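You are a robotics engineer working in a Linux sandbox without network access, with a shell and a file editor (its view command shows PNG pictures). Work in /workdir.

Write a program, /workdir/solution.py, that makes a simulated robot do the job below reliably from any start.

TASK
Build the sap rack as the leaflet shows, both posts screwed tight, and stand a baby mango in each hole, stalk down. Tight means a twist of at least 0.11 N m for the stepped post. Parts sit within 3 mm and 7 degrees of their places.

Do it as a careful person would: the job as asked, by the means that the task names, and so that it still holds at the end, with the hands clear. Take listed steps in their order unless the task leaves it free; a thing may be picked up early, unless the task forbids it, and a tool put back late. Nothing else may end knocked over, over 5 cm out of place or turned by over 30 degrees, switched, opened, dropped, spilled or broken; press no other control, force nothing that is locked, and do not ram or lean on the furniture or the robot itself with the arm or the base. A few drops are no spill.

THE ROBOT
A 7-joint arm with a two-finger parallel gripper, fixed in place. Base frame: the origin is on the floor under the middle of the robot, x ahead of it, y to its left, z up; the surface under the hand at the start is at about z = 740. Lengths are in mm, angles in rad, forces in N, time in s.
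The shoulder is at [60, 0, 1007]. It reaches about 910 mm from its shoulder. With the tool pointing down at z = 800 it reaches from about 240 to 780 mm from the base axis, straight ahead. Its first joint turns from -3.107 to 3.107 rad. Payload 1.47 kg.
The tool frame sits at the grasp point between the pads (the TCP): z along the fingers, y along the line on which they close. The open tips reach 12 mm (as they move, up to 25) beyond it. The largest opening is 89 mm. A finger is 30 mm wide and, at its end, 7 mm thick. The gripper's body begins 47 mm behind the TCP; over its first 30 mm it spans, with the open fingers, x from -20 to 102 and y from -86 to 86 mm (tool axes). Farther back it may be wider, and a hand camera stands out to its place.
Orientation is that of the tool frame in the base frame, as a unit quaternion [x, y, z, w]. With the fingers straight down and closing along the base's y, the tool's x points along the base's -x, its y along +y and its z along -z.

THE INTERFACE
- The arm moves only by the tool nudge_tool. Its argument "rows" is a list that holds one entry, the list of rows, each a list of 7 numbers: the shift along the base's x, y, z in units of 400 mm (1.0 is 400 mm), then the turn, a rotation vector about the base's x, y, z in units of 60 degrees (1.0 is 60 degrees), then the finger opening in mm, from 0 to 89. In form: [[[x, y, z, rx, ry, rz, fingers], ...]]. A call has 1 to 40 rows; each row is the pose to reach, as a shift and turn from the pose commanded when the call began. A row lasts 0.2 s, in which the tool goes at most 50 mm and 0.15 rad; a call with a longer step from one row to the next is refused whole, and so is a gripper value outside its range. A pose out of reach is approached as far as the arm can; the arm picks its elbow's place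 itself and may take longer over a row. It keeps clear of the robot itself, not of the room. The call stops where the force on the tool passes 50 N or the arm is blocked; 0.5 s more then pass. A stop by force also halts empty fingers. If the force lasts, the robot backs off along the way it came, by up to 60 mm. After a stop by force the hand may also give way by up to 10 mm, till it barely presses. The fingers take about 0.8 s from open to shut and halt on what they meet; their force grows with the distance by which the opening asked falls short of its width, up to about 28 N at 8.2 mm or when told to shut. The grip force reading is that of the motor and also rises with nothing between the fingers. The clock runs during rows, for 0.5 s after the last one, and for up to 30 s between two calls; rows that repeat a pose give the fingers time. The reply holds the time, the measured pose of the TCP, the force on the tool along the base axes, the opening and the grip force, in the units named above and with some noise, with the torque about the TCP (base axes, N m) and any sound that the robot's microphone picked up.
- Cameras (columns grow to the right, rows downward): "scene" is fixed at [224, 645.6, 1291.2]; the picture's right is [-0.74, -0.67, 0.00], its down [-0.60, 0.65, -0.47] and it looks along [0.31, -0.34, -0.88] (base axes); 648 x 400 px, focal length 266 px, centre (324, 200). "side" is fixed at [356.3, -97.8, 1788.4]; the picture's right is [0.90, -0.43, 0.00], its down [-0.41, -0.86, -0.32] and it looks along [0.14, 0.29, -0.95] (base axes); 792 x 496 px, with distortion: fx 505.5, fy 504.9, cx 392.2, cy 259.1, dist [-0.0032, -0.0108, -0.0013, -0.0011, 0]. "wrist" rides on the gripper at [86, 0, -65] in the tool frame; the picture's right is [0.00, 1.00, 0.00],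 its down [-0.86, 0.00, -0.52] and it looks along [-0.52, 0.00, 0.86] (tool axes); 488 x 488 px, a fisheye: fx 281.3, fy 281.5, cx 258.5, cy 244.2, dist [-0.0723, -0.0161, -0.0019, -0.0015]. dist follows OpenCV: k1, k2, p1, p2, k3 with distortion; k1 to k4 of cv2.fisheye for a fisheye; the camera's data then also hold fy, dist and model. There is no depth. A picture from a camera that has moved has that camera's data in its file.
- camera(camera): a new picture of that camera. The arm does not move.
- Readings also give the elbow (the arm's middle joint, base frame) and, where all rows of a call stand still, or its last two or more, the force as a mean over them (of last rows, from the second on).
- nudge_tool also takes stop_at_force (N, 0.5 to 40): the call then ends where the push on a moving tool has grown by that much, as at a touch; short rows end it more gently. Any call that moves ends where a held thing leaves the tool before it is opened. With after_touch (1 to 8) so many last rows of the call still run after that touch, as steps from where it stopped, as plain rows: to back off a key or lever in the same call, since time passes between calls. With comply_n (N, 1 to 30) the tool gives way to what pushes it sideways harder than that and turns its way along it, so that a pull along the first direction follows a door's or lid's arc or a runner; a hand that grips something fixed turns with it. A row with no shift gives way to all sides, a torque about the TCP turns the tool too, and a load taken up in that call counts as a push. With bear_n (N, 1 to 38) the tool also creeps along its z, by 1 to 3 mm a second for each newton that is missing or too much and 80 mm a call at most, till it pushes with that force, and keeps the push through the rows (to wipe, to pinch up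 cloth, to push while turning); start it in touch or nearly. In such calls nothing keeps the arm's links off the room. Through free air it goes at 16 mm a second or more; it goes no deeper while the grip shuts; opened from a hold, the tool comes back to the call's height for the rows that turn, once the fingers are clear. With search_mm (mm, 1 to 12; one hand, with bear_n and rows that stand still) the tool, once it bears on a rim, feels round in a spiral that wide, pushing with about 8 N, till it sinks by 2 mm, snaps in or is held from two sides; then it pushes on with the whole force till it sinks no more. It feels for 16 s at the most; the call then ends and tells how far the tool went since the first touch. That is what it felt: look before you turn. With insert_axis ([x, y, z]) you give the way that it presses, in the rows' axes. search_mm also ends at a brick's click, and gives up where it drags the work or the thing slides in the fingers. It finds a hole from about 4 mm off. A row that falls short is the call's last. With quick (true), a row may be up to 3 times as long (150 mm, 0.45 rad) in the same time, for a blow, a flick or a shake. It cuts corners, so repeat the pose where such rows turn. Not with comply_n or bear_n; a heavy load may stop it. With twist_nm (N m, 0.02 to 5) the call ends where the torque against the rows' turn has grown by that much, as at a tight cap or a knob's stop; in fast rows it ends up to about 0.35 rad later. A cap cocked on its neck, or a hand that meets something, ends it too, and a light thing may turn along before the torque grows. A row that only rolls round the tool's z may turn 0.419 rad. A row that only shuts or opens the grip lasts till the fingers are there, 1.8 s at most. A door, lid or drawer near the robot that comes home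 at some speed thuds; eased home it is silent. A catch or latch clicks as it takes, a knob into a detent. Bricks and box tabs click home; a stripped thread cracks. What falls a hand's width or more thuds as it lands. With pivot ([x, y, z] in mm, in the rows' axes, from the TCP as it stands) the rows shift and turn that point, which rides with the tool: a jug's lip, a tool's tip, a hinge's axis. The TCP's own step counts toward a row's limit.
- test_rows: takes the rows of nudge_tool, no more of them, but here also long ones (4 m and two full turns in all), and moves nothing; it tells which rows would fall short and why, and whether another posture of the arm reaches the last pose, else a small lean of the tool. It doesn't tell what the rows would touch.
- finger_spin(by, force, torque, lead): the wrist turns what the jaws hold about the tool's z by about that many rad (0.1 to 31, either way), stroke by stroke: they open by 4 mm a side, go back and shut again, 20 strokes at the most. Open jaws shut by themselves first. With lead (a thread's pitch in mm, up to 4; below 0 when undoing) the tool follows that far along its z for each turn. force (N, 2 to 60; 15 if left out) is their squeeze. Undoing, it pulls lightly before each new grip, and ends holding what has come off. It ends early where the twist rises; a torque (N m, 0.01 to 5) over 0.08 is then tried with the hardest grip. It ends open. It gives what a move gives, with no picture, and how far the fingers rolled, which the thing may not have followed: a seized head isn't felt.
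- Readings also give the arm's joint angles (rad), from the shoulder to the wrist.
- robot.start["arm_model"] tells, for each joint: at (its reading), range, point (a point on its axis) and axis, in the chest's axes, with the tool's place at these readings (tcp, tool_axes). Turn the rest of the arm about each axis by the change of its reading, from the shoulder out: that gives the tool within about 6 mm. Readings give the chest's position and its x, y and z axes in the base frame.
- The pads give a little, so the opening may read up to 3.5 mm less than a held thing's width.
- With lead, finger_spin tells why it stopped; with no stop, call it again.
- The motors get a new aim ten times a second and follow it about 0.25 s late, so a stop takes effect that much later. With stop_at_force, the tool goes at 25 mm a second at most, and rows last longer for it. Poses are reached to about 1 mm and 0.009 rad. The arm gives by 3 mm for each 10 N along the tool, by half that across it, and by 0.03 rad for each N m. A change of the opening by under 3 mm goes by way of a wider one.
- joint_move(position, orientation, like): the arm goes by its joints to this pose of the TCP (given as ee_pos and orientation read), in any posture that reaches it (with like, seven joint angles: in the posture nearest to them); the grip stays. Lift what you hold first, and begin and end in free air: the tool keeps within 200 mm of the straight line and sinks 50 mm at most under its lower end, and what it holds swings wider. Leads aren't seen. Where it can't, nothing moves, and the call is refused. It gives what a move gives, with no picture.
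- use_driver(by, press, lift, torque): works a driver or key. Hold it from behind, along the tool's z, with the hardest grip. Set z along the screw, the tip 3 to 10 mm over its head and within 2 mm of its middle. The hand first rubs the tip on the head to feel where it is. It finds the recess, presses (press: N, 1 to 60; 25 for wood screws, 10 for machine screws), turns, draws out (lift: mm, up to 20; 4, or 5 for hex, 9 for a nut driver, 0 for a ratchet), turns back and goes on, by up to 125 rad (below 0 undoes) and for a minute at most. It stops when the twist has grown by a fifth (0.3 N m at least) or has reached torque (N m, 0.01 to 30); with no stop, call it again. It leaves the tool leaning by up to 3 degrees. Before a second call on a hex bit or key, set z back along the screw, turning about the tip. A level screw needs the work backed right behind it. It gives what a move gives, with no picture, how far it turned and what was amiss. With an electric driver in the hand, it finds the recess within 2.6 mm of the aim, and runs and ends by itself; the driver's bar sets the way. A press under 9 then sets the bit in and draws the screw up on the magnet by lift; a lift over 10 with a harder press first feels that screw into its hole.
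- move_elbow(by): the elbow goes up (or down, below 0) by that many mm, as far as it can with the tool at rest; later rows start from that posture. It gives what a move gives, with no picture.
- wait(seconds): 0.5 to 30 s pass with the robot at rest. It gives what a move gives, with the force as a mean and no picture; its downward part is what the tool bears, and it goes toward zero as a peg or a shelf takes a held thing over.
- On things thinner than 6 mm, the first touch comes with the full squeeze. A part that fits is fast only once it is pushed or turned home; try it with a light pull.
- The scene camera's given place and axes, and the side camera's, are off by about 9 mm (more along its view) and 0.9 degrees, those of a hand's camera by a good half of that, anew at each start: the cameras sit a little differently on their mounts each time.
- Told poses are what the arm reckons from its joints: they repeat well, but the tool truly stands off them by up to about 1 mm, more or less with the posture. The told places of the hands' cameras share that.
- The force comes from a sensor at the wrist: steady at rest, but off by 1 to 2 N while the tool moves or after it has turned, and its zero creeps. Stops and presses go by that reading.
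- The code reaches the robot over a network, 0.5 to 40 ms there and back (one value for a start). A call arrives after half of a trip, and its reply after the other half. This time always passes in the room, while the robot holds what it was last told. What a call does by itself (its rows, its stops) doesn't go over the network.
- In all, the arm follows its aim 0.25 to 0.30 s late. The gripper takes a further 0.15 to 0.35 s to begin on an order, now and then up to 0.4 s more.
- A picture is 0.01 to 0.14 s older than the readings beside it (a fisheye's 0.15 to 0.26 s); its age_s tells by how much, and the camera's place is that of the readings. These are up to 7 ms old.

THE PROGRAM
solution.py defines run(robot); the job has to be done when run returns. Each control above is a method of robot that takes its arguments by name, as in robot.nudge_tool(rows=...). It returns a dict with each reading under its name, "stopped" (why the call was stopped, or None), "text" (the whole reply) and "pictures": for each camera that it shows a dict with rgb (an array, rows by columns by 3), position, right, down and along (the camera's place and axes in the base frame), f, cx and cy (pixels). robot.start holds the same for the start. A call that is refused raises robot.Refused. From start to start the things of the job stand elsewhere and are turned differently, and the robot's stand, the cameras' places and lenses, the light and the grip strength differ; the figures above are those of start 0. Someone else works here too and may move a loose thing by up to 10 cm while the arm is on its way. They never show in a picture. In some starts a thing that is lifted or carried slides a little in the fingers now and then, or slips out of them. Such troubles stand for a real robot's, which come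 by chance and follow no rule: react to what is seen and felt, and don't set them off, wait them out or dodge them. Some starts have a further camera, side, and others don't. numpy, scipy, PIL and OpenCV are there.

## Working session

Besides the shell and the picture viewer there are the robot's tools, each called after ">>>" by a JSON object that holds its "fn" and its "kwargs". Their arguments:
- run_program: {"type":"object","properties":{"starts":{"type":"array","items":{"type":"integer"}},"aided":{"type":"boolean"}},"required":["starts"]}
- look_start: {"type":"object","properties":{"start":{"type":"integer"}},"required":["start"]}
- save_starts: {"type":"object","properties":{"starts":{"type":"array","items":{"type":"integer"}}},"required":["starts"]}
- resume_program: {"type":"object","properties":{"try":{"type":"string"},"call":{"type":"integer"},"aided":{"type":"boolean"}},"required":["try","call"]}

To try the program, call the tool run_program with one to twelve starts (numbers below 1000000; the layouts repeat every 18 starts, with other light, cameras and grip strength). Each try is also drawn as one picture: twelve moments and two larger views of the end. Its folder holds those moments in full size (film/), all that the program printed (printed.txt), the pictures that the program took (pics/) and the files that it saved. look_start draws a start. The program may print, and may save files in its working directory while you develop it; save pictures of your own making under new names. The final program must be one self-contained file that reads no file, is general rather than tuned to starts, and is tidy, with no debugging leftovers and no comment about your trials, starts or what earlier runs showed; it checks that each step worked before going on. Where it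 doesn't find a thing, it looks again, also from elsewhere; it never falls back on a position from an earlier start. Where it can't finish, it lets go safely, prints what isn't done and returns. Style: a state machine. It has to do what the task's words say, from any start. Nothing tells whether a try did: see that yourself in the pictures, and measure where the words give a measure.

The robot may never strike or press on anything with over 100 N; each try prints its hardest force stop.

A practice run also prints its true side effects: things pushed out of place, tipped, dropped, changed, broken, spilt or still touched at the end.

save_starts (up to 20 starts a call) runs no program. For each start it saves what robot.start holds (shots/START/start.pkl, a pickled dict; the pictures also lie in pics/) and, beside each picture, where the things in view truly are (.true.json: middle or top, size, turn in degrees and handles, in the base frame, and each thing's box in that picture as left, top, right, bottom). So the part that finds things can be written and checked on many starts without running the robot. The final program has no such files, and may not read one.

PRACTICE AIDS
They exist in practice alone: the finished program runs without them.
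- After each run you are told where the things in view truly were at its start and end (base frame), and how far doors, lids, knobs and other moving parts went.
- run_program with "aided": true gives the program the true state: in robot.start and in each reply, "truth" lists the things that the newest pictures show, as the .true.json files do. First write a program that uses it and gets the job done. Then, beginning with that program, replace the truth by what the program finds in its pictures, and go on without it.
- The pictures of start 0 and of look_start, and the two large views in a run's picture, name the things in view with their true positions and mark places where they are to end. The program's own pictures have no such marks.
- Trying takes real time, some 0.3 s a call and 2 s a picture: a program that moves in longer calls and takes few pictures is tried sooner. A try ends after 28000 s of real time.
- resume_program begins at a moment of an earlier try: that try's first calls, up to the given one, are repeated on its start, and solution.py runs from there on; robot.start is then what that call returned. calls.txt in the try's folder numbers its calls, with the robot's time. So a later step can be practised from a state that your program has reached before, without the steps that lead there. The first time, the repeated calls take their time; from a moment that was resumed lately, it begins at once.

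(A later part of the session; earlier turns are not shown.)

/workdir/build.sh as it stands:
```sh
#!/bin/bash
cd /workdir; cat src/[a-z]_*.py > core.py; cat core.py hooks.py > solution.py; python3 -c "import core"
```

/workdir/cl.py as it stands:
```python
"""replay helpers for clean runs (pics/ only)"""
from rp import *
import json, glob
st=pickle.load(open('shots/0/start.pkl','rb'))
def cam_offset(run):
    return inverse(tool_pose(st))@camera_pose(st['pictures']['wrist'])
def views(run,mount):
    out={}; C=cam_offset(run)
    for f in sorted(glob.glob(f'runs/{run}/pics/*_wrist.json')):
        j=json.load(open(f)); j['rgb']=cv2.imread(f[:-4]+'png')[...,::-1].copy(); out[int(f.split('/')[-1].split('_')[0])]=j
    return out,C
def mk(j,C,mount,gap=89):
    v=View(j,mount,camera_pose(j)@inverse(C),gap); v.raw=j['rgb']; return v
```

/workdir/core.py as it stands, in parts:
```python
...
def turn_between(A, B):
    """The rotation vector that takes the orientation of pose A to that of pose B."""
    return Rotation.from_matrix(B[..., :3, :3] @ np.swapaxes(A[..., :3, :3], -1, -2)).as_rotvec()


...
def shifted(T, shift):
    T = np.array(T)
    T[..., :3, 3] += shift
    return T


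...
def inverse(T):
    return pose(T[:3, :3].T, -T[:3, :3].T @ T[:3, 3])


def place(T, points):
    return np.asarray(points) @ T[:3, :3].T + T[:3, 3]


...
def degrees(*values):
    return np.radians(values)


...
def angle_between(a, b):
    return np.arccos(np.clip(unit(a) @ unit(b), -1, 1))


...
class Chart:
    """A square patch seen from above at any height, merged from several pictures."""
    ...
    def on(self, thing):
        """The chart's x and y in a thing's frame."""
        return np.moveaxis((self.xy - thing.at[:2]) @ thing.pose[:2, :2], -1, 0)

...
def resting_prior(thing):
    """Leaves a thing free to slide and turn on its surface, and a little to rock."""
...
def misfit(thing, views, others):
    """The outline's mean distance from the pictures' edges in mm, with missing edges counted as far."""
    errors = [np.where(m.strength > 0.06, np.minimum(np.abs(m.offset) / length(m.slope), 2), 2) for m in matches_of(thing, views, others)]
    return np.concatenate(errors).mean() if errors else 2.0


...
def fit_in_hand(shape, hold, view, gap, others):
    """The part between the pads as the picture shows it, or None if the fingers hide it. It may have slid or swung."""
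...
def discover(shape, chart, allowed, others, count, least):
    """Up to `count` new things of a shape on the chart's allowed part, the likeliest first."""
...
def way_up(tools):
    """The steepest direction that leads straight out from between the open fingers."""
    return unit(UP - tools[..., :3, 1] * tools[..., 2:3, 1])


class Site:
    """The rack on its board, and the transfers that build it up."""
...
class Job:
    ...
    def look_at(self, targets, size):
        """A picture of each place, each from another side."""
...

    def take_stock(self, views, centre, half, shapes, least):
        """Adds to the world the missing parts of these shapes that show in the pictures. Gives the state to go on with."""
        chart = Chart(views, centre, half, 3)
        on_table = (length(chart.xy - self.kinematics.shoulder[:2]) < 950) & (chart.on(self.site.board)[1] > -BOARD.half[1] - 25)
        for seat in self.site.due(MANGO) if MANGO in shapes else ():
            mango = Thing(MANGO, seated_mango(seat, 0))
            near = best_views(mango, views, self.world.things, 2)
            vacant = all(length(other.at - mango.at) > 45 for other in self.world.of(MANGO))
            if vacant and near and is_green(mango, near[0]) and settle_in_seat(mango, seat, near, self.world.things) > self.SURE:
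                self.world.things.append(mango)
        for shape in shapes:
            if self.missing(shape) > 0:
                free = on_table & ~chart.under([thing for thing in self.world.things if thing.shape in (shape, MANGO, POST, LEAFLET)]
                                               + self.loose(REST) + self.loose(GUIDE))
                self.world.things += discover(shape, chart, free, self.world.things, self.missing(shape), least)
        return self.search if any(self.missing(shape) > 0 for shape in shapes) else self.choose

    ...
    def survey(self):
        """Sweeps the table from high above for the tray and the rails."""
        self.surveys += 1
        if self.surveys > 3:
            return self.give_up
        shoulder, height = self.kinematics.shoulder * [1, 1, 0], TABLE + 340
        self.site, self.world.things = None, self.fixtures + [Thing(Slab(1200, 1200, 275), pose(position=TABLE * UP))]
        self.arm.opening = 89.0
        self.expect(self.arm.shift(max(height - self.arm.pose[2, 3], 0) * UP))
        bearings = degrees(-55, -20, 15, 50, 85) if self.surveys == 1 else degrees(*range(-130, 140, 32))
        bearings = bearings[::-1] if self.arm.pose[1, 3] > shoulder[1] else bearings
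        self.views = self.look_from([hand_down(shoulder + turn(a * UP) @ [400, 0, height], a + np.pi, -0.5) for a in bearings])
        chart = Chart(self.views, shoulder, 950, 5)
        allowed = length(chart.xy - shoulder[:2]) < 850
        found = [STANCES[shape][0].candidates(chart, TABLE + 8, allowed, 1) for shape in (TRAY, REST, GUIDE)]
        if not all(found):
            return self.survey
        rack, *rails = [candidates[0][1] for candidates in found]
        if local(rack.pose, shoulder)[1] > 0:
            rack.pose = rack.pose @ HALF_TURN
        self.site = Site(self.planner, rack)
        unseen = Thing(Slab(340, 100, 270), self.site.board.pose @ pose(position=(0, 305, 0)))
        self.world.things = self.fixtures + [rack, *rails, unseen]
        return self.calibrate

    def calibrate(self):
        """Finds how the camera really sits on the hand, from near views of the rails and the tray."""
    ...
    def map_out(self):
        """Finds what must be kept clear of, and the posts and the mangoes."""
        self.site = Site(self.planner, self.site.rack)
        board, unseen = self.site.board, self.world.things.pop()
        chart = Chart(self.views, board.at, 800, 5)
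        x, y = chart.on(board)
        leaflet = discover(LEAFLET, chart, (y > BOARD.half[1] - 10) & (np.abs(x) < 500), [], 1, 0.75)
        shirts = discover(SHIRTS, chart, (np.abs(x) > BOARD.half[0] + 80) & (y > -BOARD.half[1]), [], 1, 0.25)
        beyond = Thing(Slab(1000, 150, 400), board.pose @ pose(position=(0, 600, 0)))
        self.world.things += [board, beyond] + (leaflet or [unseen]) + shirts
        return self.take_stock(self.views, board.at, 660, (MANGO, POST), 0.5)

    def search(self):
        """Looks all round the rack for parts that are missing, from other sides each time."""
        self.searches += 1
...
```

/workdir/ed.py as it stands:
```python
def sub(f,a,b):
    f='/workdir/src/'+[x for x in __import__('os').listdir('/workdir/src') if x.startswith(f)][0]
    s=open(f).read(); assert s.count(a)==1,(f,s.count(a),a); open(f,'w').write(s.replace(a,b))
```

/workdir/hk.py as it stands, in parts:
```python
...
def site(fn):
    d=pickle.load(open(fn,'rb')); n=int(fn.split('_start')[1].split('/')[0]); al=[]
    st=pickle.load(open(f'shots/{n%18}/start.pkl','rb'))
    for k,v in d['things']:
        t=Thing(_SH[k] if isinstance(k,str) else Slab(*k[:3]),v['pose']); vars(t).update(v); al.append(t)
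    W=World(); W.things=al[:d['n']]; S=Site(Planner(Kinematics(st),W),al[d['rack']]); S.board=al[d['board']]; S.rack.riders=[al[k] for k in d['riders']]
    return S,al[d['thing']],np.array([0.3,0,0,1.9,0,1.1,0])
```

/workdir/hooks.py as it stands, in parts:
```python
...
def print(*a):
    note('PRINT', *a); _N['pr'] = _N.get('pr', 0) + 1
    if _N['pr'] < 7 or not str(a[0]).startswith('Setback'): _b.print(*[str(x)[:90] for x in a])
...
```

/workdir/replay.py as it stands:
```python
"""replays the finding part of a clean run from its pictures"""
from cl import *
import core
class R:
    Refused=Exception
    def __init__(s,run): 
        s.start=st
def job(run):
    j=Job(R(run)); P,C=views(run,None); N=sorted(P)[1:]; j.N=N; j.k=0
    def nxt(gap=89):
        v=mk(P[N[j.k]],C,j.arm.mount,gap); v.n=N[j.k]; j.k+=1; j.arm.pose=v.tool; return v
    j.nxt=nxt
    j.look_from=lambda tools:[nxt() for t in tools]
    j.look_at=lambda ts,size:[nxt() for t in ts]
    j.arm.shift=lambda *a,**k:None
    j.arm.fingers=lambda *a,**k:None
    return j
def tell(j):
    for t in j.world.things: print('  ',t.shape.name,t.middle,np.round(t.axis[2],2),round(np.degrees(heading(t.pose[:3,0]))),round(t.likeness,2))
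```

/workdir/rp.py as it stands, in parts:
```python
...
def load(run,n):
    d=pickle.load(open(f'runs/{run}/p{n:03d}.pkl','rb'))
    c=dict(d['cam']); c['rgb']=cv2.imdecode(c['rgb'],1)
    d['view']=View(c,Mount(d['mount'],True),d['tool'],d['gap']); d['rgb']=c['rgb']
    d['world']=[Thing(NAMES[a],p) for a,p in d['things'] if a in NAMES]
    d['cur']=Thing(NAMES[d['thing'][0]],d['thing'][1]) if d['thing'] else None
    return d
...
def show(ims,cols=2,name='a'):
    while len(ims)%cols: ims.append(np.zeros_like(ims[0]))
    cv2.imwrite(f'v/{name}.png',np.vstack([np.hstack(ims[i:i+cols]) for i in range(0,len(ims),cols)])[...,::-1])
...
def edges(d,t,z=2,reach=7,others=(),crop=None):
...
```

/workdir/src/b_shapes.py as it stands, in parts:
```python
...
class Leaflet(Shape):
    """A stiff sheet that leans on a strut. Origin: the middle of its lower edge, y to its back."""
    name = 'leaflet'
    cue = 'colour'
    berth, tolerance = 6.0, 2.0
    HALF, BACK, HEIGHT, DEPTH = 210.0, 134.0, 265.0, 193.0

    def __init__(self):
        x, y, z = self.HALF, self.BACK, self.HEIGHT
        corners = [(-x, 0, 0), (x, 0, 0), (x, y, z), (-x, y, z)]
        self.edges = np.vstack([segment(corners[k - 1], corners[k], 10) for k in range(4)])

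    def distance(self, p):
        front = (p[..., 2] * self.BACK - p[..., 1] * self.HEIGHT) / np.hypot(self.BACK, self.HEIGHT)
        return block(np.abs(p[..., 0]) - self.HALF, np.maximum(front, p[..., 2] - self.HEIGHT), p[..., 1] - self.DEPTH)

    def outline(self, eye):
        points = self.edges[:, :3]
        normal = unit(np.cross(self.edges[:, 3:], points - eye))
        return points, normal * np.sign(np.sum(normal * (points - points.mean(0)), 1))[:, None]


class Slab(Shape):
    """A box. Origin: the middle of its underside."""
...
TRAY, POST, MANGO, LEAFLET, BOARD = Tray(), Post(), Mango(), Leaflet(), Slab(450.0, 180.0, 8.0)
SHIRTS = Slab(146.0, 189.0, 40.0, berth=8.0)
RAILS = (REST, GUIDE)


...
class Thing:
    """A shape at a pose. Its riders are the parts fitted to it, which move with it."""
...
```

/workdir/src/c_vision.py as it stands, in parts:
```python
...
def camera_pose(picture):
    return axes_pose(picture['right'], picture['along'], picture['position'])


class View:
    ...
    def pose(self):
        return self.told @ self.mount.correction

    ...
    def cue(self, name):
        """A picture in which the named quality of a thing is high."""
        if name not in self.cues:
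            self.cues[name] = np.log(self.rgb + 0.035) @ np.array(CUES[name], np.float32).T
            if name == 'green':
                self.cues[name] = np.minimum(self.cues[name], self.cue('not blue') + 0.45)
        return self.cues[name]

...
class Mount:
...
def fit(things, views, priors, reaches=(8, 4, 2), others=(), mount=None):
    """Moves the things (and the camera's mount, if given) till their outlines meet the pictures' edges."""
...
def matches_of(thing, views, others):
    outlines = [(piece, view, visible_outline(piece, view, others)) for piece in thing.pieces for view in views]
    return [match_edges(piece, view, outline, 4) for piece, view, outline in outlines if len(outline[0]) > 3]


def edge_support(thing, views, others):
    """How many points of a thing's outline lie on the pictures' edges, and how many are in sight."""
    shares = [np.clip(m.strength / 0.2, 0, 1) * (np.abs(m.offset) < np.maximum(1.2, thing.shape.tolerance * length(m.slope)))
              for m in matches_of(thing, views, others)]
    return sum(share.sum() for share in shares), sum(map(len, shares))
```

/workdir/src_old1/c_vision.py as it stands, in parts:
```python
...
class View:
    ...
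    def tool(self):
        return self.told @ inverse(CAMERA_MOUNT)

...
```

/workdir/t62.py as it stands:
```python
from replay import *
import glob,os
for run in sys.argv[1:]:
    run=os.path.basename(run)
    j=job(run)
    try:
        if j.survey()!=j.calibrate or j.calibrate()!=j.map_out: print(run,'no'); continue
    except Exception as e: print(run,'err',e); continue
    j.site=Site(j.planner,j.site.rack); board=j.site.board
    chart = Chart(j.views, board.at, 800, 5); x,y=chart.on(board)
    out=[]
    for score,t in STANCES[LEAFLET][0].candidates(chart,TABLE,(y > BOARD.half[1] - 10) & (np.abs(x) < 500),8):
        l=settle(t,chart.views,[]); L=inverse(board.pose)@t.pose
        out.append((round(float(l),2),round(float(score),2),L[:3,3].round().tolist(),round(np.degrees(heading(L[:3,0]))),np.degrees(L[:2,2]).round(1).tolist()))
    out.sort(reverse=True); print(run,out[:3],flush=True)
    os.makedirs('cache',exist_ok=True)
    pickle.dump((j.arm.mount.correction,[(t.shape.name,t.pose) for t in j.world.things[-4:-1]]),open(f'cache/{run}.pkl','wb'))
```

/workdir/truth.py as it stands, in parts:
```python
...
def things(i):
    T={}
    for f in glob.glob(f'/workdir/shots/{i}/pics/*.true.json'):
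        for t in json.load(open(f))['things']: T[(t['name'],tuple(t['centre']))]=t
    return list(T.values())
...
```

```bash
cd /workdir && cat > t64.py <<'E'
from replay import *
import os
for run in sys.argv[1:]:
    run=os.path.basename(run)
    j=job(run); j.survey(); V0=list(j.views); j.calibrate()
    ts=j.world.things[-4:-1]; V=j.views[5:]
    def rep(tag): print(tag,j.arm.mount.correction[:3,3],np.round(np.degrees(turn_between(pose(),j.arm.mount.correction))*10),[t.at for t in ts],' '.join(f'{misfit(ts[2],[v],()):.2f}' for v in V),'|',' '.join(f'{misfit(ts[2],[v],()):.2f}' for v in V0),flush=True)
    rep(run)
    for k in range(2):
        fit(ts,V,[resting_prior(t) for t in ts],(8,6,4,3,2,2),mount=j.arm.mount); rep('  near only')
    fit(ts,V+V0,[resting_prior(t) for t in ts],(3,2,2),mount=j.arm.mount); rep('  all')
E
python3 t64.py 041_start419099 041_start970834 041_start484569 | sed 's/array//g'
```

```text
041_start419099 [ 0.7  1.4 -4.6] [ 2. -0. -0.] [([458.3,  88.3, 747. ]), ([343.1,  88.7, 755.8]), ([588.1,  88.3, 754.9])] 0.13 1.19 0.28 1.41 0.42 | 0.50 0.36 0.32 0.51 1.06
  near only [ 0.2  1.1 -4.6] [2. 0. 4.] [([458.2,  88.1, 746. ]), ([342.9,  89.3, 755.5]), ([588.2,  87.1, 754.3])] 0.24 1.13 0.52 1.13 0.45 | 1.67 1.35 0.42 1.03 1.52
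  near only [ 0.1  1.1 -4.6] [2. 0. 4.] [([458.2,  88.2, 745.9]), ([342.9,  89.3, 755.5]), ([588.2,  87.1, 754.2])] 0.24 1.13 0.52 1.12 0.46 | 1.67 1.35 0.43 1.01 1.44
  all [ 0.7  1.4 -4.7] [ 2. -0. -0.] [([458.3,  88.3, 747.2]), ([343.1,  88.7, 755.9]), ([588.1,  88.3, 754.9])] 0.13 1.16 0.28 1.42 0.43 | 0.51 0.37 0.32 0.50 1.04
041_start970834 [ 2.8 -2.5 -4.6] [-3.  2.  4.] [([ 459.6, -159.9,  747. ]), ([ 293.3, -164.6,  751.4]), ([ 589.4, -159.9,  754.8])] 0.15 0.19 0.22 0.21 0.21 | 0.40 0.32 0.29 1.44 2.00
  near only [ 2.8 -1.9 -4.7] [-1.  2.  4.] [([ 459.5, -160. ,  746.6]), ([ 292.2, -165.1,  750. ]), ([ 589.4, -159.8,  754.8])] 0.13 0.20 0.15 0.20 0.18 | 0.52 0.58 0.47 1.37 2.00
  near only [ 2.8 -2.1 -4.7] [-2.  2.  4.] [([ 459.5, -160. ,  746.5]), ([ 292.3, -165.1,  750. ]), ([ 589.4, -159.8,  754.8])] 0.13 0.20 0.15 0.20 0.17 | 0.51 0.53 0.43 1.36 2.00
  all [ 2.8 -2.5 -4.7] [-3.  2.  4.] [([ 459.6, -159.9,  746.8]), ([ 293.3, -164.6,  751.4]), ([ 589.4, -159.9,  754.9])] 0.16 0.19 0.22 0.21 0.21 | 0.40 0.31 0.29 1.46 2.00
041_start484569 [-0.8  3.5 -3. ] [-5.  1. -1.] [([334. , 388.5, 747.6]), ([229.9, 280. , 755.2]), ([425.8, 480.1, 755.4])] 0.21 0.41 0.33 0.80 0.36 | 0.69 0.31 0.36 0.75 2.00
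  near only [ 0.8  4.5 -3. ] [-3. -2. -0.] [([333.9, 388.5, 747.1]), ([229.6, 279.6, 754.7]), ([426.3, 479.9, 755. ])] 0.36 0.20 0.18 0.48 0.16 | 0.98 1.29 1.64 1.73 2.00
  near only [ 0.8  4.5 -3. ] [-3. -2. -0.] [([334.1, 388.4, 747.1]), ([229.6, 279.6, 754.7]), ([426.3, 479.8, 755. ])] 0.35 0.20 0.17 0.48 0.16 | 0.98 1.29 1.65 1.74 2.00
  all [-0.8  3.6 -3.1] [-5.  1. -1.] [([334. , 388.5, 747.7]), ([229.9, 280. , 755.2]), ([425.7, 480.1, 755.4])] 0.21 0.42 0.32 0.80 0.35 | 0.69 0.31 0.35 0.74 2.00
```

```bash
cd /workdir && python3 - <<'E'
from ed import sub
sub('b', "berth, tolerance = 6.0, 2.0", "berth, tolerance = 6.0, 3.0")
sub('b', """SHIRTS = Slab(146.0, 189.0, 40.0, berth=8.0)
""", """SHIRTS = Slab(146.0, 189.0, 40.0, berth=8.0)
UNSEEN = Slab(340.0, 100.0, 270.0)      # the room behind the board that is left alone till the leaflet is found in it
""")
sub('h', "unseen = Thing(Slab(340, 100, 270), self", "unseen = Thing(UNSEEN, self")
sub('h', '''        """Finds what must be kept clear of, and the posts and the mangoes."""
        self.site = Site(self.planner, self.site.rack)
        board, unseen = self.site.board, self.world.things.pop()
        chart = Chart(self.views, board.at, 800, 5)
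        x, y = chart.on(board)
        leaflet = discover(LEAFLET, chart, (y > BOARD.half[1] - 10) & (np.abs(x) < 500), [], 1, 0.75)
        shirts = discover(SHIRTS, chart, (np.abs(x) > BOARD.half[0] + 80) & (y > -BOARD.half[1]), [], 1, 0.25)
        beyond = Thing(Slab(1000, 150, 400), board.pose @ pose(position=(0, 600, 0)))
        self.world.things += [board, beyond] + (leaflet or [unseen]) + shirts
        return self.take_stock(self.views, board.at, 660, (MANGO, POST), 0.5)
''', '''        """Finds what must be kept clear of, and the posts and the mangoes."""
        self.site = Site(self.planner, self.site.rack)
        board = self.site.board
        chart = Chart(self.views, board.at, 800, 5)
        x, y = chart.on(board)
        shirts = discover(SHIRTS, chart, (np.abs(x) > BOARD.half[0] + 80) & (y > -BOARD.half[1]), [], 1, 0.25)
        beyond = Thing(Slab(1000, 150, 400), board.pose @ pose(position=(0, 600, 0)))
        self.world.things += [board, beyond] + shirts
        seen = self.spot_leaflet(self.views)
        for size in (200, 280):
            seen = seen or self.spot_leaflet(self.look_at([place(board.pose, (x, 200, 30)) for x in (-200, 0, 200)], size))
        return self.take_stock(self.views, board.at, 660, (MANGO, POST), 0.5)
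''')
sub('h', '''    def take_stock(self, views''', '''    def spot_leaflet(self, views):
        """Puts the leaflet in the place of the unseen room if it shows in the pictures. Tells whether it does."""
        chart = Chart(views, self.site.board.at, 640, 5)
        x, y = chart.on(self.site.board)
        leaflet = discover(LEAFLET, chart, (y > BOARD.half[1] - 10) & (np.abs(x) < 350), [], 1, 0.75)
        if leaflet:
            self.world.things = [thing for thing in self.world.things if thing.shape is not UNSEEN] + leaflet
        return bool(leaflet)

    def take_stock(self, views''')
E
./build.sh
sed -i 's/board.at, 800, 5/board.at, 640, 5/; s/np.abs(x) < 500/np.abs(x) < 350/' t62.py
(ls -d runs/041_* | xargs -n2 python3 t62.py > o1.txt & ls -d runs/039_* | xargs -n2 python3 t62.py > o2.txt; wait); cat o1.txt o2.txt | sed 's/np.float64//g; s/\.0,/,/g' | cut -c1-105
```

```text
041_start162218 [(1, 0.37, [-58, 235, 2.0], -1, [-0.1, 0.5]), (0.66, 0.34, [-92, 234, 4.0], 0, [-0.1, -0.
041_start196092 [(1, 0.41, [3, 249, 1.0], 9, [-0.2, 0.4]), (0.64, 0.34, [71, 261, -1.0], 9, [-0.2, 0.0]),
041_start296710 [(0.99, 0.4, [-114, 229, 2.0], -1, [0, 0.7]), (0.67, 0.34, [-158, 232, -1.0], -1, [-0, 0.
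041_start328098 [(1, 0.37, [-96, 229, 2.0], -6, [0.2, 0.4]), (0.63, 0.31, [-136, 233, 1.0], -5, [0.2, 0.1
041_start417455 [(1, 0.35, [-96, 207, 2.0], -2, [0.3, 0.6]), (0.83, 0.29, [152, 186, -3.0], 180, [0.3, 0.
041_start419099 [(0.96, 0.37, [56, 216, 0.0], 5, [-0.2, 0.4]), (0.63, 0.32, [101, 221, -2.0], 5, [0, 0.2]
041_start426358 [(0.99, 0.38, [-86, 221, -1.0], -2, [0.1, 0.5]), (0.65, 0.33, [-121, 224, -4.0], -2, [-0.
041_start484569 [(0.95, 0.37, [-109, 235, 1.0], -5, [-0.3, 0.3]), (0.89, 0.27, [55, 183, 2.0], -180, [0.2
041_start611294 [(0.95, 0.38, [13, 239, 3.0], 1, [-0, 0.1]), (0.72, 0.3, [121, 243, 1.0], 1, [-0, 0.0]), 
041_start740263 [(1, 0.37, [29, 247, 1.0], 5, [0.1, 0.5]), (0.67, 0.27, [136, 260, -3.0], 5, [-0.2, 0.0])
041_start825362 [(1, 0.41, [73, 237, -0.0], 9, [-0.1, 0.8]), (0.67, 0.3, [180, 253, 1.0], 9, [-0.1, 0.0])
041_start970834 [(0.99, 0.37, [-9, 222, 2.0], -5, [-0.2, 1.2]), (0.64, 0.34, [-55, 225, 2.0], -5, [0, -0.
039_start233973 [(1, 0.36, [-109, 234, 1.0], -5, [0.1, 0.4]), (0.66, 0.32, [-157, 236, 5.0], -5, [-0, -0.
039_start292658 [(1, 0.39, [11, 240, 1.0], 1, [-0.1, 0.6]), (0.7, 0.31, [121, 241, 4.0], 1, [0, 0.1]), (0
039_start373564 [(1, 0.38, [-86, 221, 1.0], -2, [0, 0.7]), (0.66, 0.33, [-121, 225, -3.0], -2, [-0.3, 0.1
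039_start518907 [(1, 0.38, [-35, 224, 2.0], 4, [-0, 1.0]), (0.63, 0.27, [73, 232, 2.0], 4, [0.2, 0.1]), (
039_start572552 [(1, 0.4, [74, 237, 3.0], 9, [-0.2, 0.9]), (0.69, 0.3, [180, 253, 3.0], 9, [-0, 0.1]), (0
039_start607000 [(1, 0.33, [-9, 222, 3.0], -5, [0.1, 1.3]), (0.6, 0.31, [-42, 224, 3.0], -5, [-0, -0.1]),
039_start678588 [(0.99, 0.37, [17, 225, -1.0], 6, [-0.3, 0.4]), (0.74, 0.27, [125, 237, -1.0], 6, [-0.2, 
039_start711301 [(1, 0.34, [29, 246, 2.0], 5, [-0, 0.6]), (0.65, 0.31, [64, 246, 6.0], 5, [0.1, -0.1]), (
039_start768674 [(1, 0.4, [-57, 235, 1.0], -1, [-0.1, 0.4]), (0.67, 0.35, [-30, 236, -2.0], 0, [-0, 0.0])
039_start853428 [(1, 0.39, [-96, 229, 2.0], -6, [0.1, 0.4]), (0.65, 0.34, [-135, 234, 0.0], -6, [0.2, 0.2
039_start880110 [(1, 0.4, [2, 249, 2.0], 9, [-0.2, 0.3]), (0.66, 0.36, [31, 255, -0.0], 9, [-0, 0.0]), (0
039_start884698 [(1, 0.42, [-114, 229, -1.0], -1, [0.2, 0.5]), (0.67, 0.36, [-148, 227, 3.0], -1, [-0, -0
```

View /workdir/runs/041_start426358/film.png

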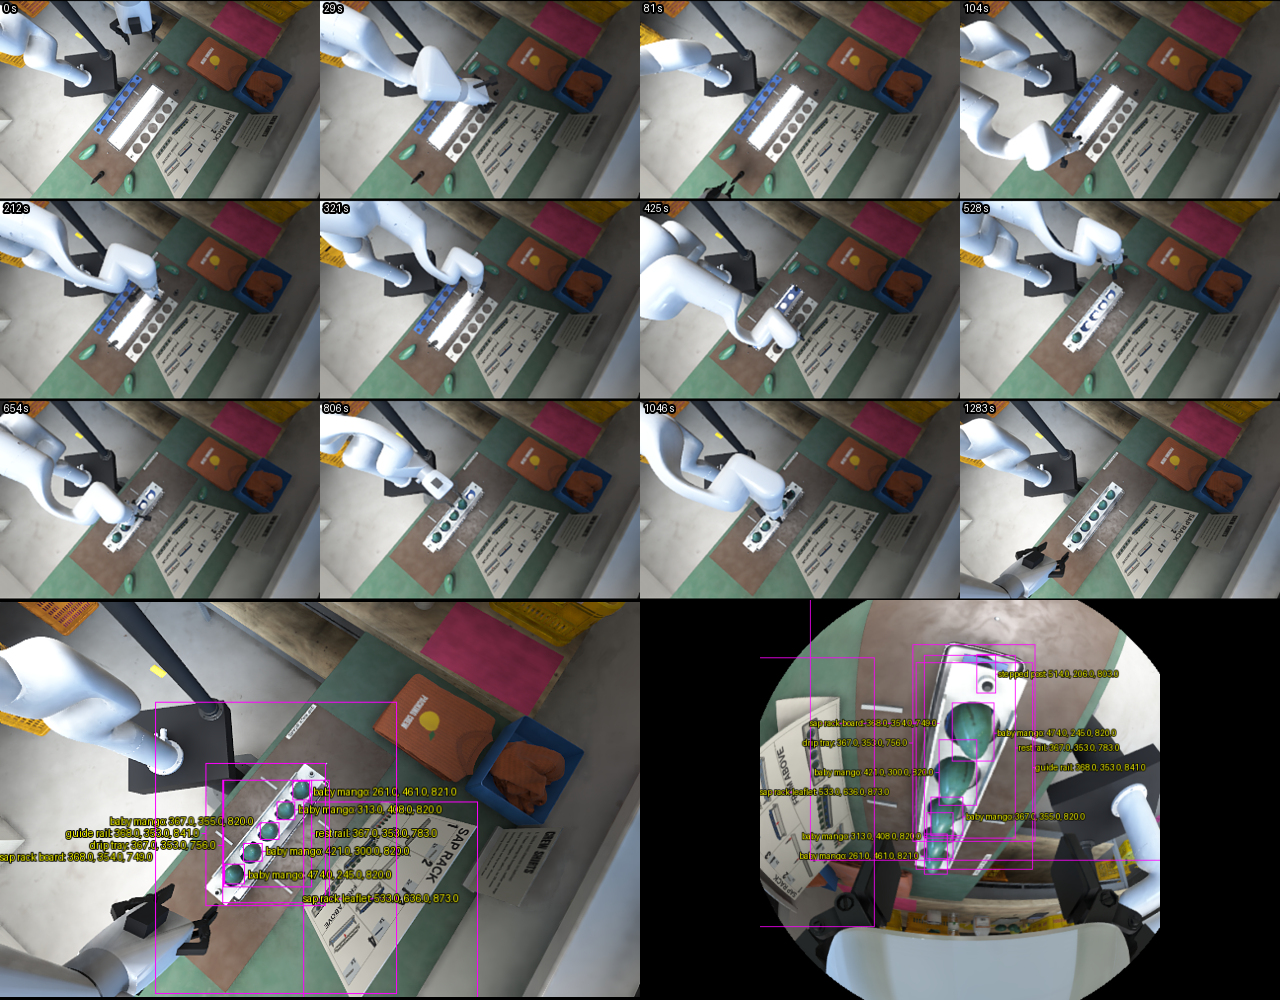

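```bash
cd /workdir && python3 - <<'E'
from ed import sub
sub('h', '''        chart = Chart(views, self.site.board.at, 640, 5)
        x, y = chart.on(self.site.board)
        leaflet = discover(LEAFLET, chart, (y > BOARD.half[1] - 10) & (np.abs(x) < 350), [], 1, 0.75)
        if leaflet:
            self.world.things = [thing for thing in self.world.things if thing.shape is not UNSEEN] + leaflet
        return bool(leaflet)
''', '''        board = self.site.board
        chart = Chart(views, board.at, 700, 5)
        x, y = chart.on(board)
        for leaflet in discover(LEAFLET, chart, (y > BOARD.half[1] - 10) & (np.abs(x) < 400), [], 1, 0.8):
            if angle_between(leaflet.pose[:3, 1], board.pose[:3, 1]) < 0.8:
                self.world.things = [thing for thing in self.world.things if thing.shape is not UNSEEN] + [leaflet]
                return True
        return False
''')
E
./build.sh; cat runs/041_start426358/printed.txt; cat > t65.py <<'E'
from cl import *
run=sys.argv[1]; P,C=views(run,None); N=sorted(P)[1:]
calls=[l.split() for l in open(f'runs/{run}/calls.txt')]
cams=[(int(c[0]),float(c[1])) for c in calls if c[3]=='camera']
print(len(N),len(cams))
lo,hi=float(sys.argv[2]),float(sys.argv[3]); ims=[]
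for n,(k,t) in zip(N,cams):
    if lo<=t<=hi:
        T=camera_pose(P[n])@inverse(C); im=cv2.resize(P[n]['rgb'],(244,244),interpolation=cv2.INTER_AREA)
        cv2.putText(im,f'{n} {t:.0f}s',(2,12),0,0.45,(255,255,0),1); cv2.putText(im,str(T[:3,3].round().astype(int)),(2,238),0,0.45,(255,0,0),1); ims.append(im)
show(ims,8)
E
python3 t65.py 041_start426358 800 1130
```

```text
Setback: the baby mango is not seen in the fingers.
Setback: the baby mango is not seen in the fingers.
Setback: the baby mango is not seen in the fingers.
Setback: the baby mango slipped out.
Setback: the baby mango may have been moved.
The sap rack is built and filled.
159 159
```

View /workdir/v/a.png

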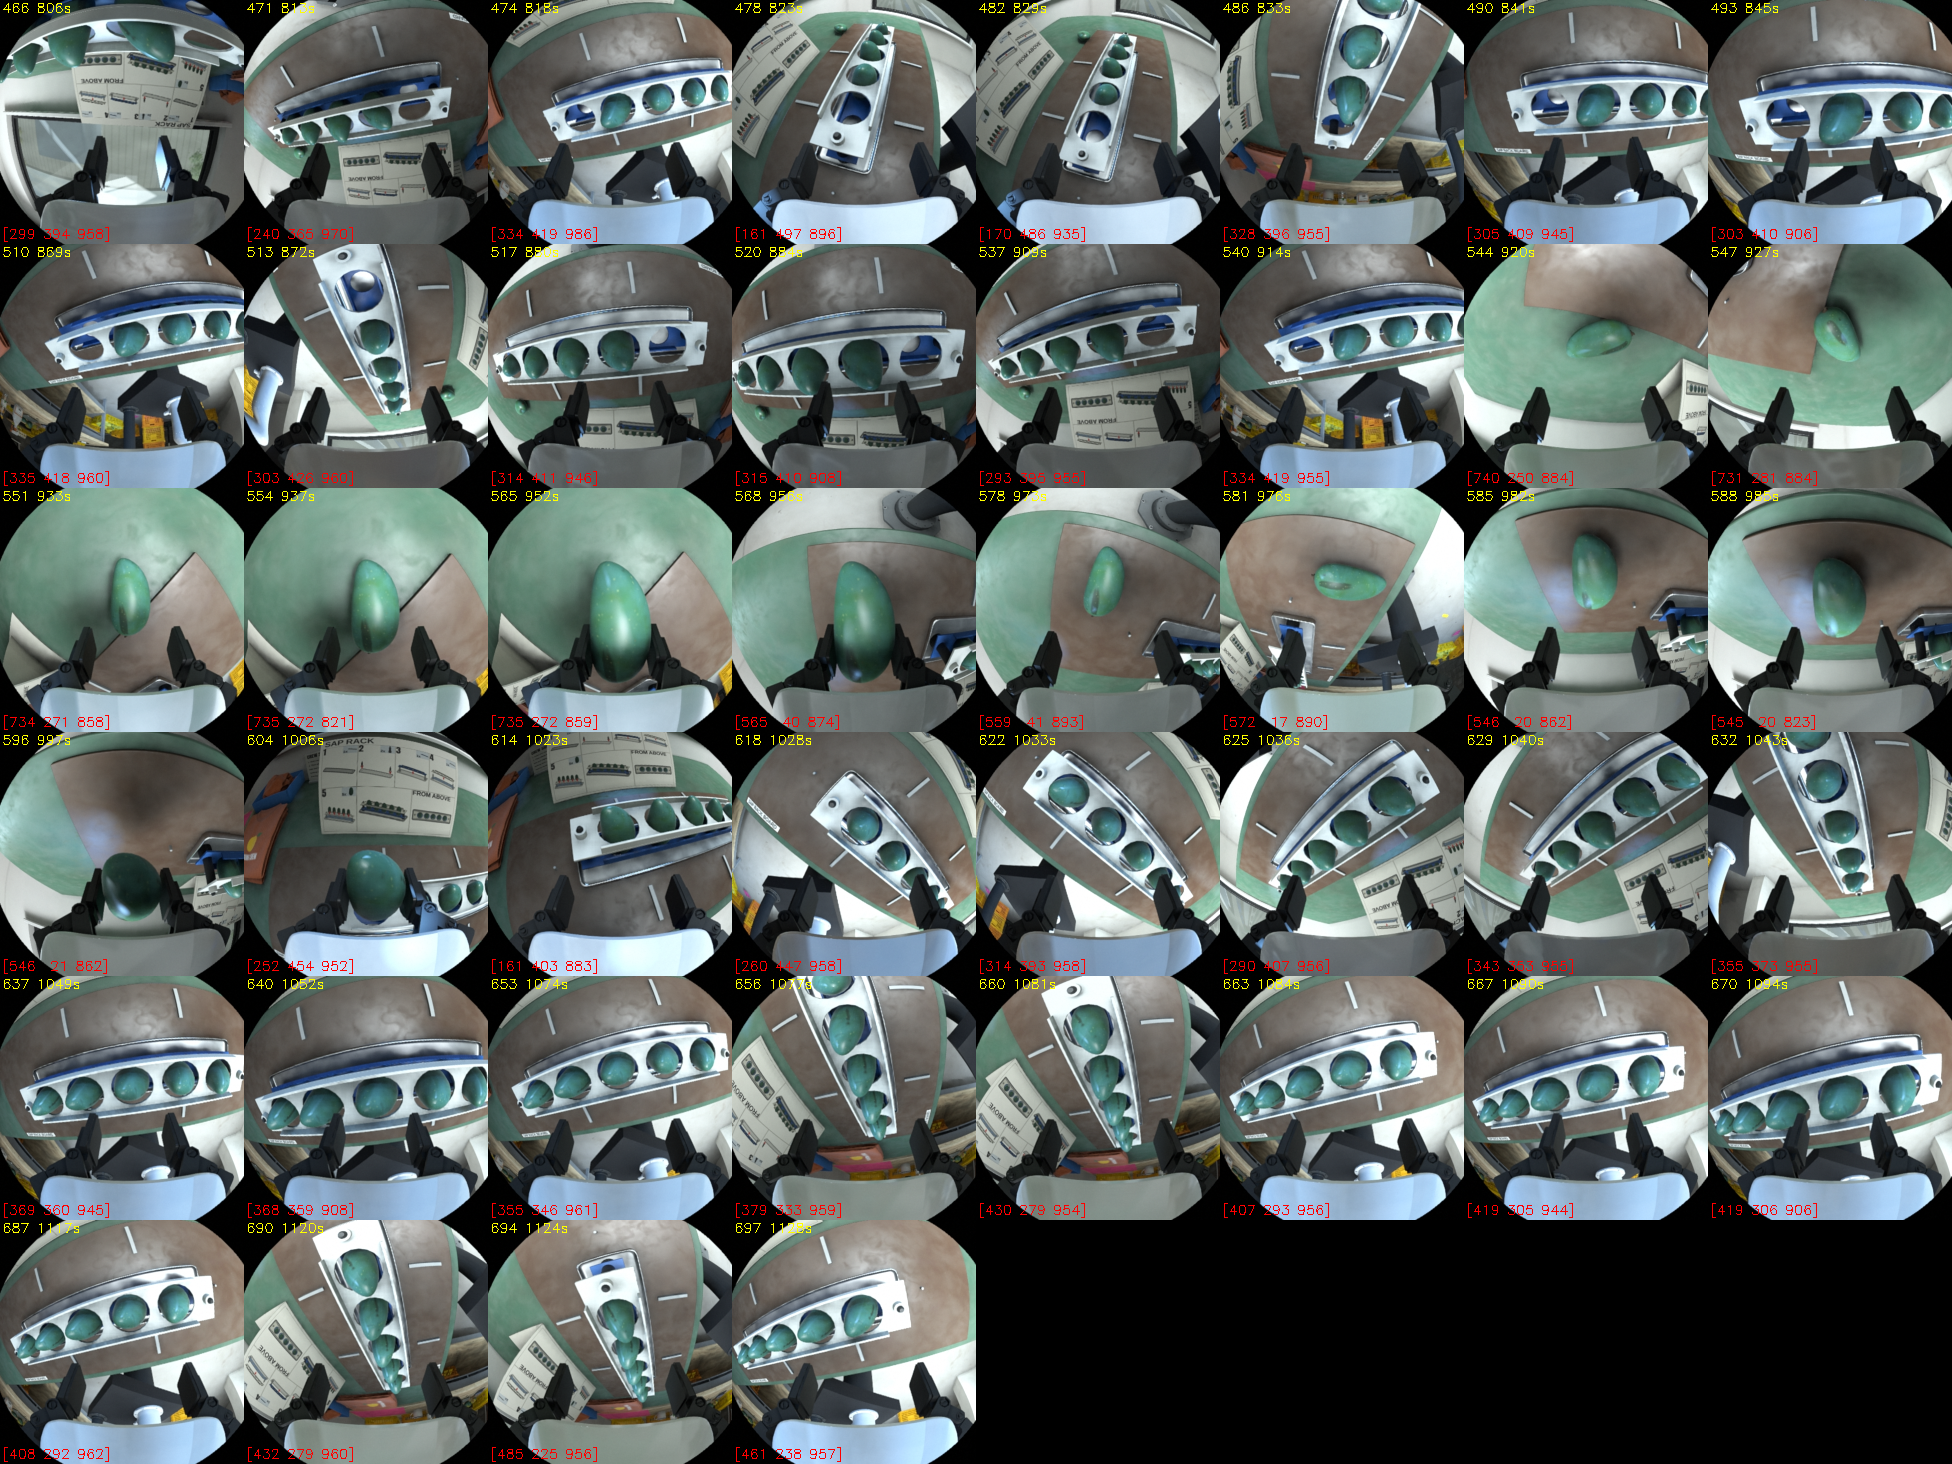

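```bash
cd /workdir && python3 t65.py 041_start426358 690 808; awk '$2>735 && $2<810 {print $1,$2,$4}' runs/041_start426358/calls.txt | tr '\n' ';'
```

```text
159 159
385 738.5 nudge_tool;386 740.9 joint_move;387 741.9 wait;388 742.0 camera;389 744.3 nudge_tool;390 745.3 wait;391 745.3 camera;392 749.3 nudge_tool;393 751.8 nudge_tool;394 752.9 wait;395 754.4 nudge_tool;396 759.5 nudge_tool;397 761.0 nudge_tool;398 763.2 nudge_tool;399 765.5 nudge_tool;400 766.8 nudge_tool;401 769.0 joint_move;402 770.0 wait;403 770.0 camera;404 775.7 joint_move;405 776.7 wait;406 776.7 camera;407 779.5 nudge_tool;408 781.1 joint_move;409 782.1 wait;410 782.1 camera;411 784.5 nudge_tool;412 785.5 wait;413 785.5 camera;414 789.6 nudge_tool;415 791.7 nudge_tool;416 792.7 wait;417 794.3 nudge_tool;418 796.4 nudge_tool;419 797.4 wait;420 797.5 camera;421 800.8 joint_move;422 805.1 joint_move;423 806.2 wait;424 806.2 camera;425 807.4 nudge_tool;426 808.7 nudge_tool;
```

View /workdir/v/a.png

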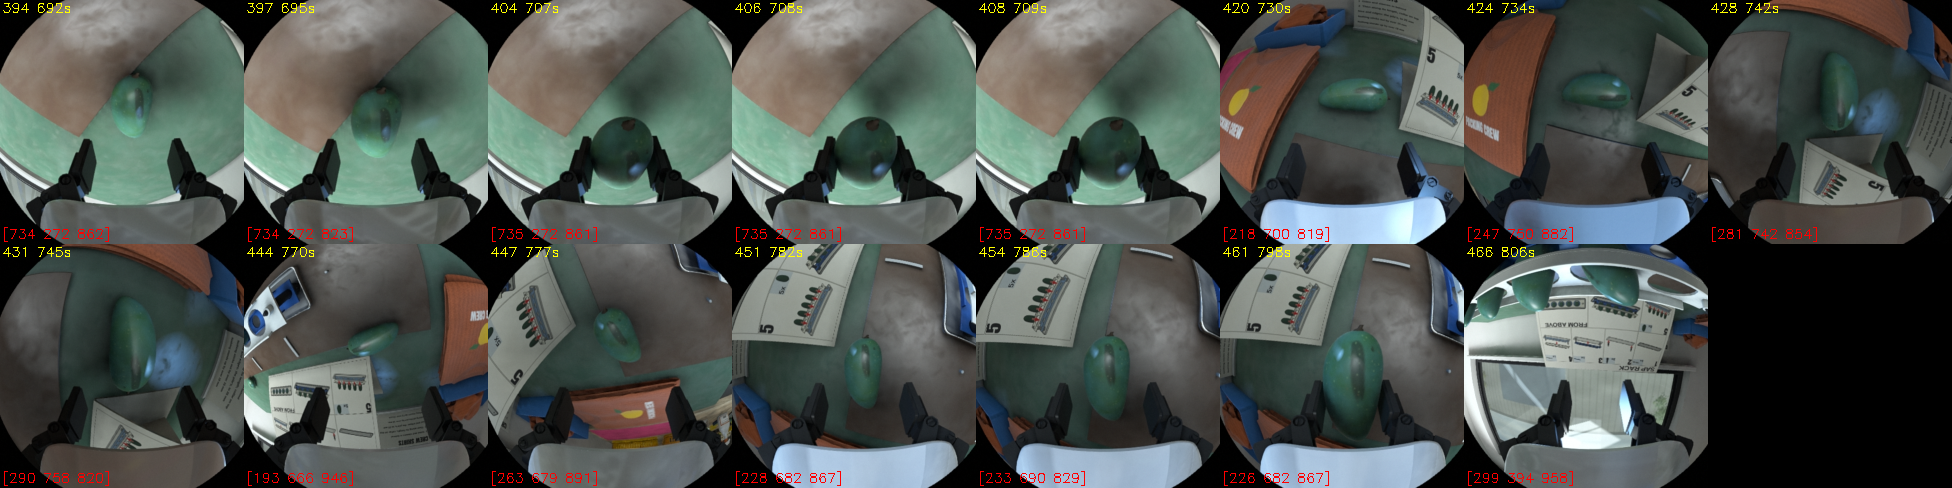

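```bash
cd /workdir && cat > t66.py <<'E'
from replay import *
run='041_start426358'; P,C=views(run,None)
mount=Mount(pickle.load(open(f'cache/{run}.pkl','rb'))[0],True)
N=sorted(P); k=N.index(394); print(N[k-3:k+3])
V=[mk(P[n],C,mount) for n in N[k-2:k]]+[mk(P[n],C,mount,70) for n in (394,397)]
ch=Chart(V,[751,269],150,3)
m=discover(MANGO,ch,np.ones(ch.xy.shape[:2],bool),[],1,0.5)[0]; print(m.at,m.axis,m.likeness)
ims=[]
for gap in (47,49,51):
    v=mk(P[404],C,mount,gap); hold=inverse(m.pose)@shifted(v.tool,-85*way_up(v.tool))
    s=fit_in_hand(MANGO,hold,v,gap,[]); print(gap,s.likeness,edge_support(s,[v],[]),np.degrees(turn_between(v.tool@inverse(hold),s.pose)),s.at-(v.tool@inverse(hold))[:3,3])
    ims.append(edges(dict(rgb=v.raw,view=v),s,z=3,reach=4,crop=(s.at,330)))
    for mm in matches_of(s,[v],[]): print((mm.strength*100).round()); print(mm.offset)
c=v.cue('green'); ims.append(cv2.resize(np.clip(128+c*100,0,255).astype(np.uint8)[200:420,148:368],(660,660))[...,None].repeat(3,2))
show(ims[1:4:2]+[],2)
E
python3 t66.py
```

```text
[380, 384, 388, 394, 397, 404]
[751.3 270.2 761.4] [ 1.  -0.1 -0.1] 0.7033533
47 0.38030466 (np.float32(29.663765), 78) [ 0.2  3.  -1. ] [-1.5  1.7 -0.3]
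[ 6.  6.  6.  7.  7.  7.  6.  7.  7.  7.  5.  5.  3.  3.  4.  3.  3.  2.  2.  4.  3.  2.  2.  3.  2.  1. -0. -0.  2.  9. 11.  9. 12. 12. 16. 12. 10.  9. 11.  9. 10.  9.  8.  8. 11. 14. 10.  9. 11.
 13. 11. 10.  6.  8. 16. 16. 17. 17. 20. 21. 21. 21. 23. 19. 17. 19. -0. -0. -0. -0. -0. -0. -0. -0. -0.  1.  5.  6.]
[ 0.4  0.5  0.4  0.1  0.   0.  -0.1 -0.2 -0.3 -0.3 -0.5 -0.4 -0.5 -0.5 -0.4  0.1  0.2  0.2  0.2  0.5  0.9  1.2  1.5  3.5  3.7  4.  -4.7 -4.8 -1.4  1.3  2.9 -0.2  0.2  0.3  1.7  0.3 -0.8 -1.2 -0.8
 -2.1  0.   1.6  1.7  1.5  1.1  0.9  0.3  0.3  0.1 -0.3 -0.1 -0.  -0.5 -0.2 -0.2 -0.1 -0.5 -0.1 -0.2  0.   0.1  0.   0.1  0.2  0.5  0.1 -4.2 -4.3 -4.5 -3.5 -2.9 -2.9 -2.9 -2.8 -2.8  0.9  0.4  0.3]
49 0.36650667 (np.float32(28.221014), 77) [ 0.2  2.6 -0.4] [-1.   1.4 -0.9]
[ 6.  6.  6.  6.  7.  7.  7.  7.  7.  5.  5.  5.  3.  3.  4.  3.  3.  2.  3.  3.  2.  2.  3.  2.  3.  1. -0.  1.  7. 11. 11.  8. 10. 14. 14. 11.  8. 11.  9.  6.  7.  8.  8.  9. 11. 11. 12. 10. 12.
 13. 12.  6.  8. 14. 14. 16. 17. 19. 22. 22. 21. 23. 21. 16. 19. -0.  0.  0. -0. -0. -0. -0. -0. -0.  1.  2.  5.]
[ 0.3  0.3  0.4  0.4  0.1  0.1  0.2 -0.1 -0.2 -0.4 -0.2  0.  -0.5 -0.5 -0.4  0.1  2.8 -0.3  2.9 -0.   0.8  0.4  0.9  2.5  2.6  2.7 -4.4  3.   2.5  0.5  1.   1.6  0.4  0.4 -0.1 -2.4 -0.4 -1.7 -0.8
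  1.   0.9  0.5  0.4  0.4  0.4 -0.1 -0.3 -0.1 -0.4 -0.3 -0.3 -0.4 -0.2 -0.2 -0.1 -0.4 -0.  -0.1  0.1  0.2  0.1  0.   0.1  0.3  0.1 -3.8 -4.2 -4.5 -4.  -3.1 -2.9 -3.  -2.9 -2.9  0.9  0.9  0.3]
51 0.36744916 (np.float32(29.395933), 80) [ 0.1  1.8 -0. ] [ 0.2  1.1 -1.7]
[ 6.  5.  6.  8.  7.  7.  6.  7.  7.  7.  5.  5.  6.  3.  4.  4.  3.  2.  3.  4.  3.  2.  3.  4.  2.  2. -0. -0.  7. 11.  9. 11.  8. 12. 12. 15. 11.  6.  5. 11.  5.  8.  9.  9.  7.  9. 14. 11.  9.
 12. 11. 13.  7.  7. 11. 16. 16. 17. 18. 22. 22. 21. 22. 21. 17. 19. 18.  2.  1. -0.  0. -0. -0. -0. -0. -0. -0.  1.  3.  4.]
[-0.2 -0.1  0.1  0.1  0.   0.   0.  -0.1 -0.   0.1 -0.2  0.1  0.  -0.4 -0.4 -0.4  0.   2.8  2.7 -0.5  1.4 -0.3  0.2  0.9  1.7  1.6 -3.2 -3.   1.9  2.  -0.  -0.5  0.4 -3.7 -0.5 -0.9 -1.6 -0.1  0.8
 -1.3  0.4  0.4  0.   0.2  0.3  0.3  0.1 -0.3 -0.1  0.  -0.1 -0.2 -0.  -0.1 -0.1 -0.  -0.1 -0.   0.   0.   0.1  0.1 -0.1 -0.   0.  -0.  -0.1  0.6  0.8 -4.1 -4.5 -3.3 -3.  -3.1 -3.1 -3.1 -3.   0.4
  0.4  0.3]
```

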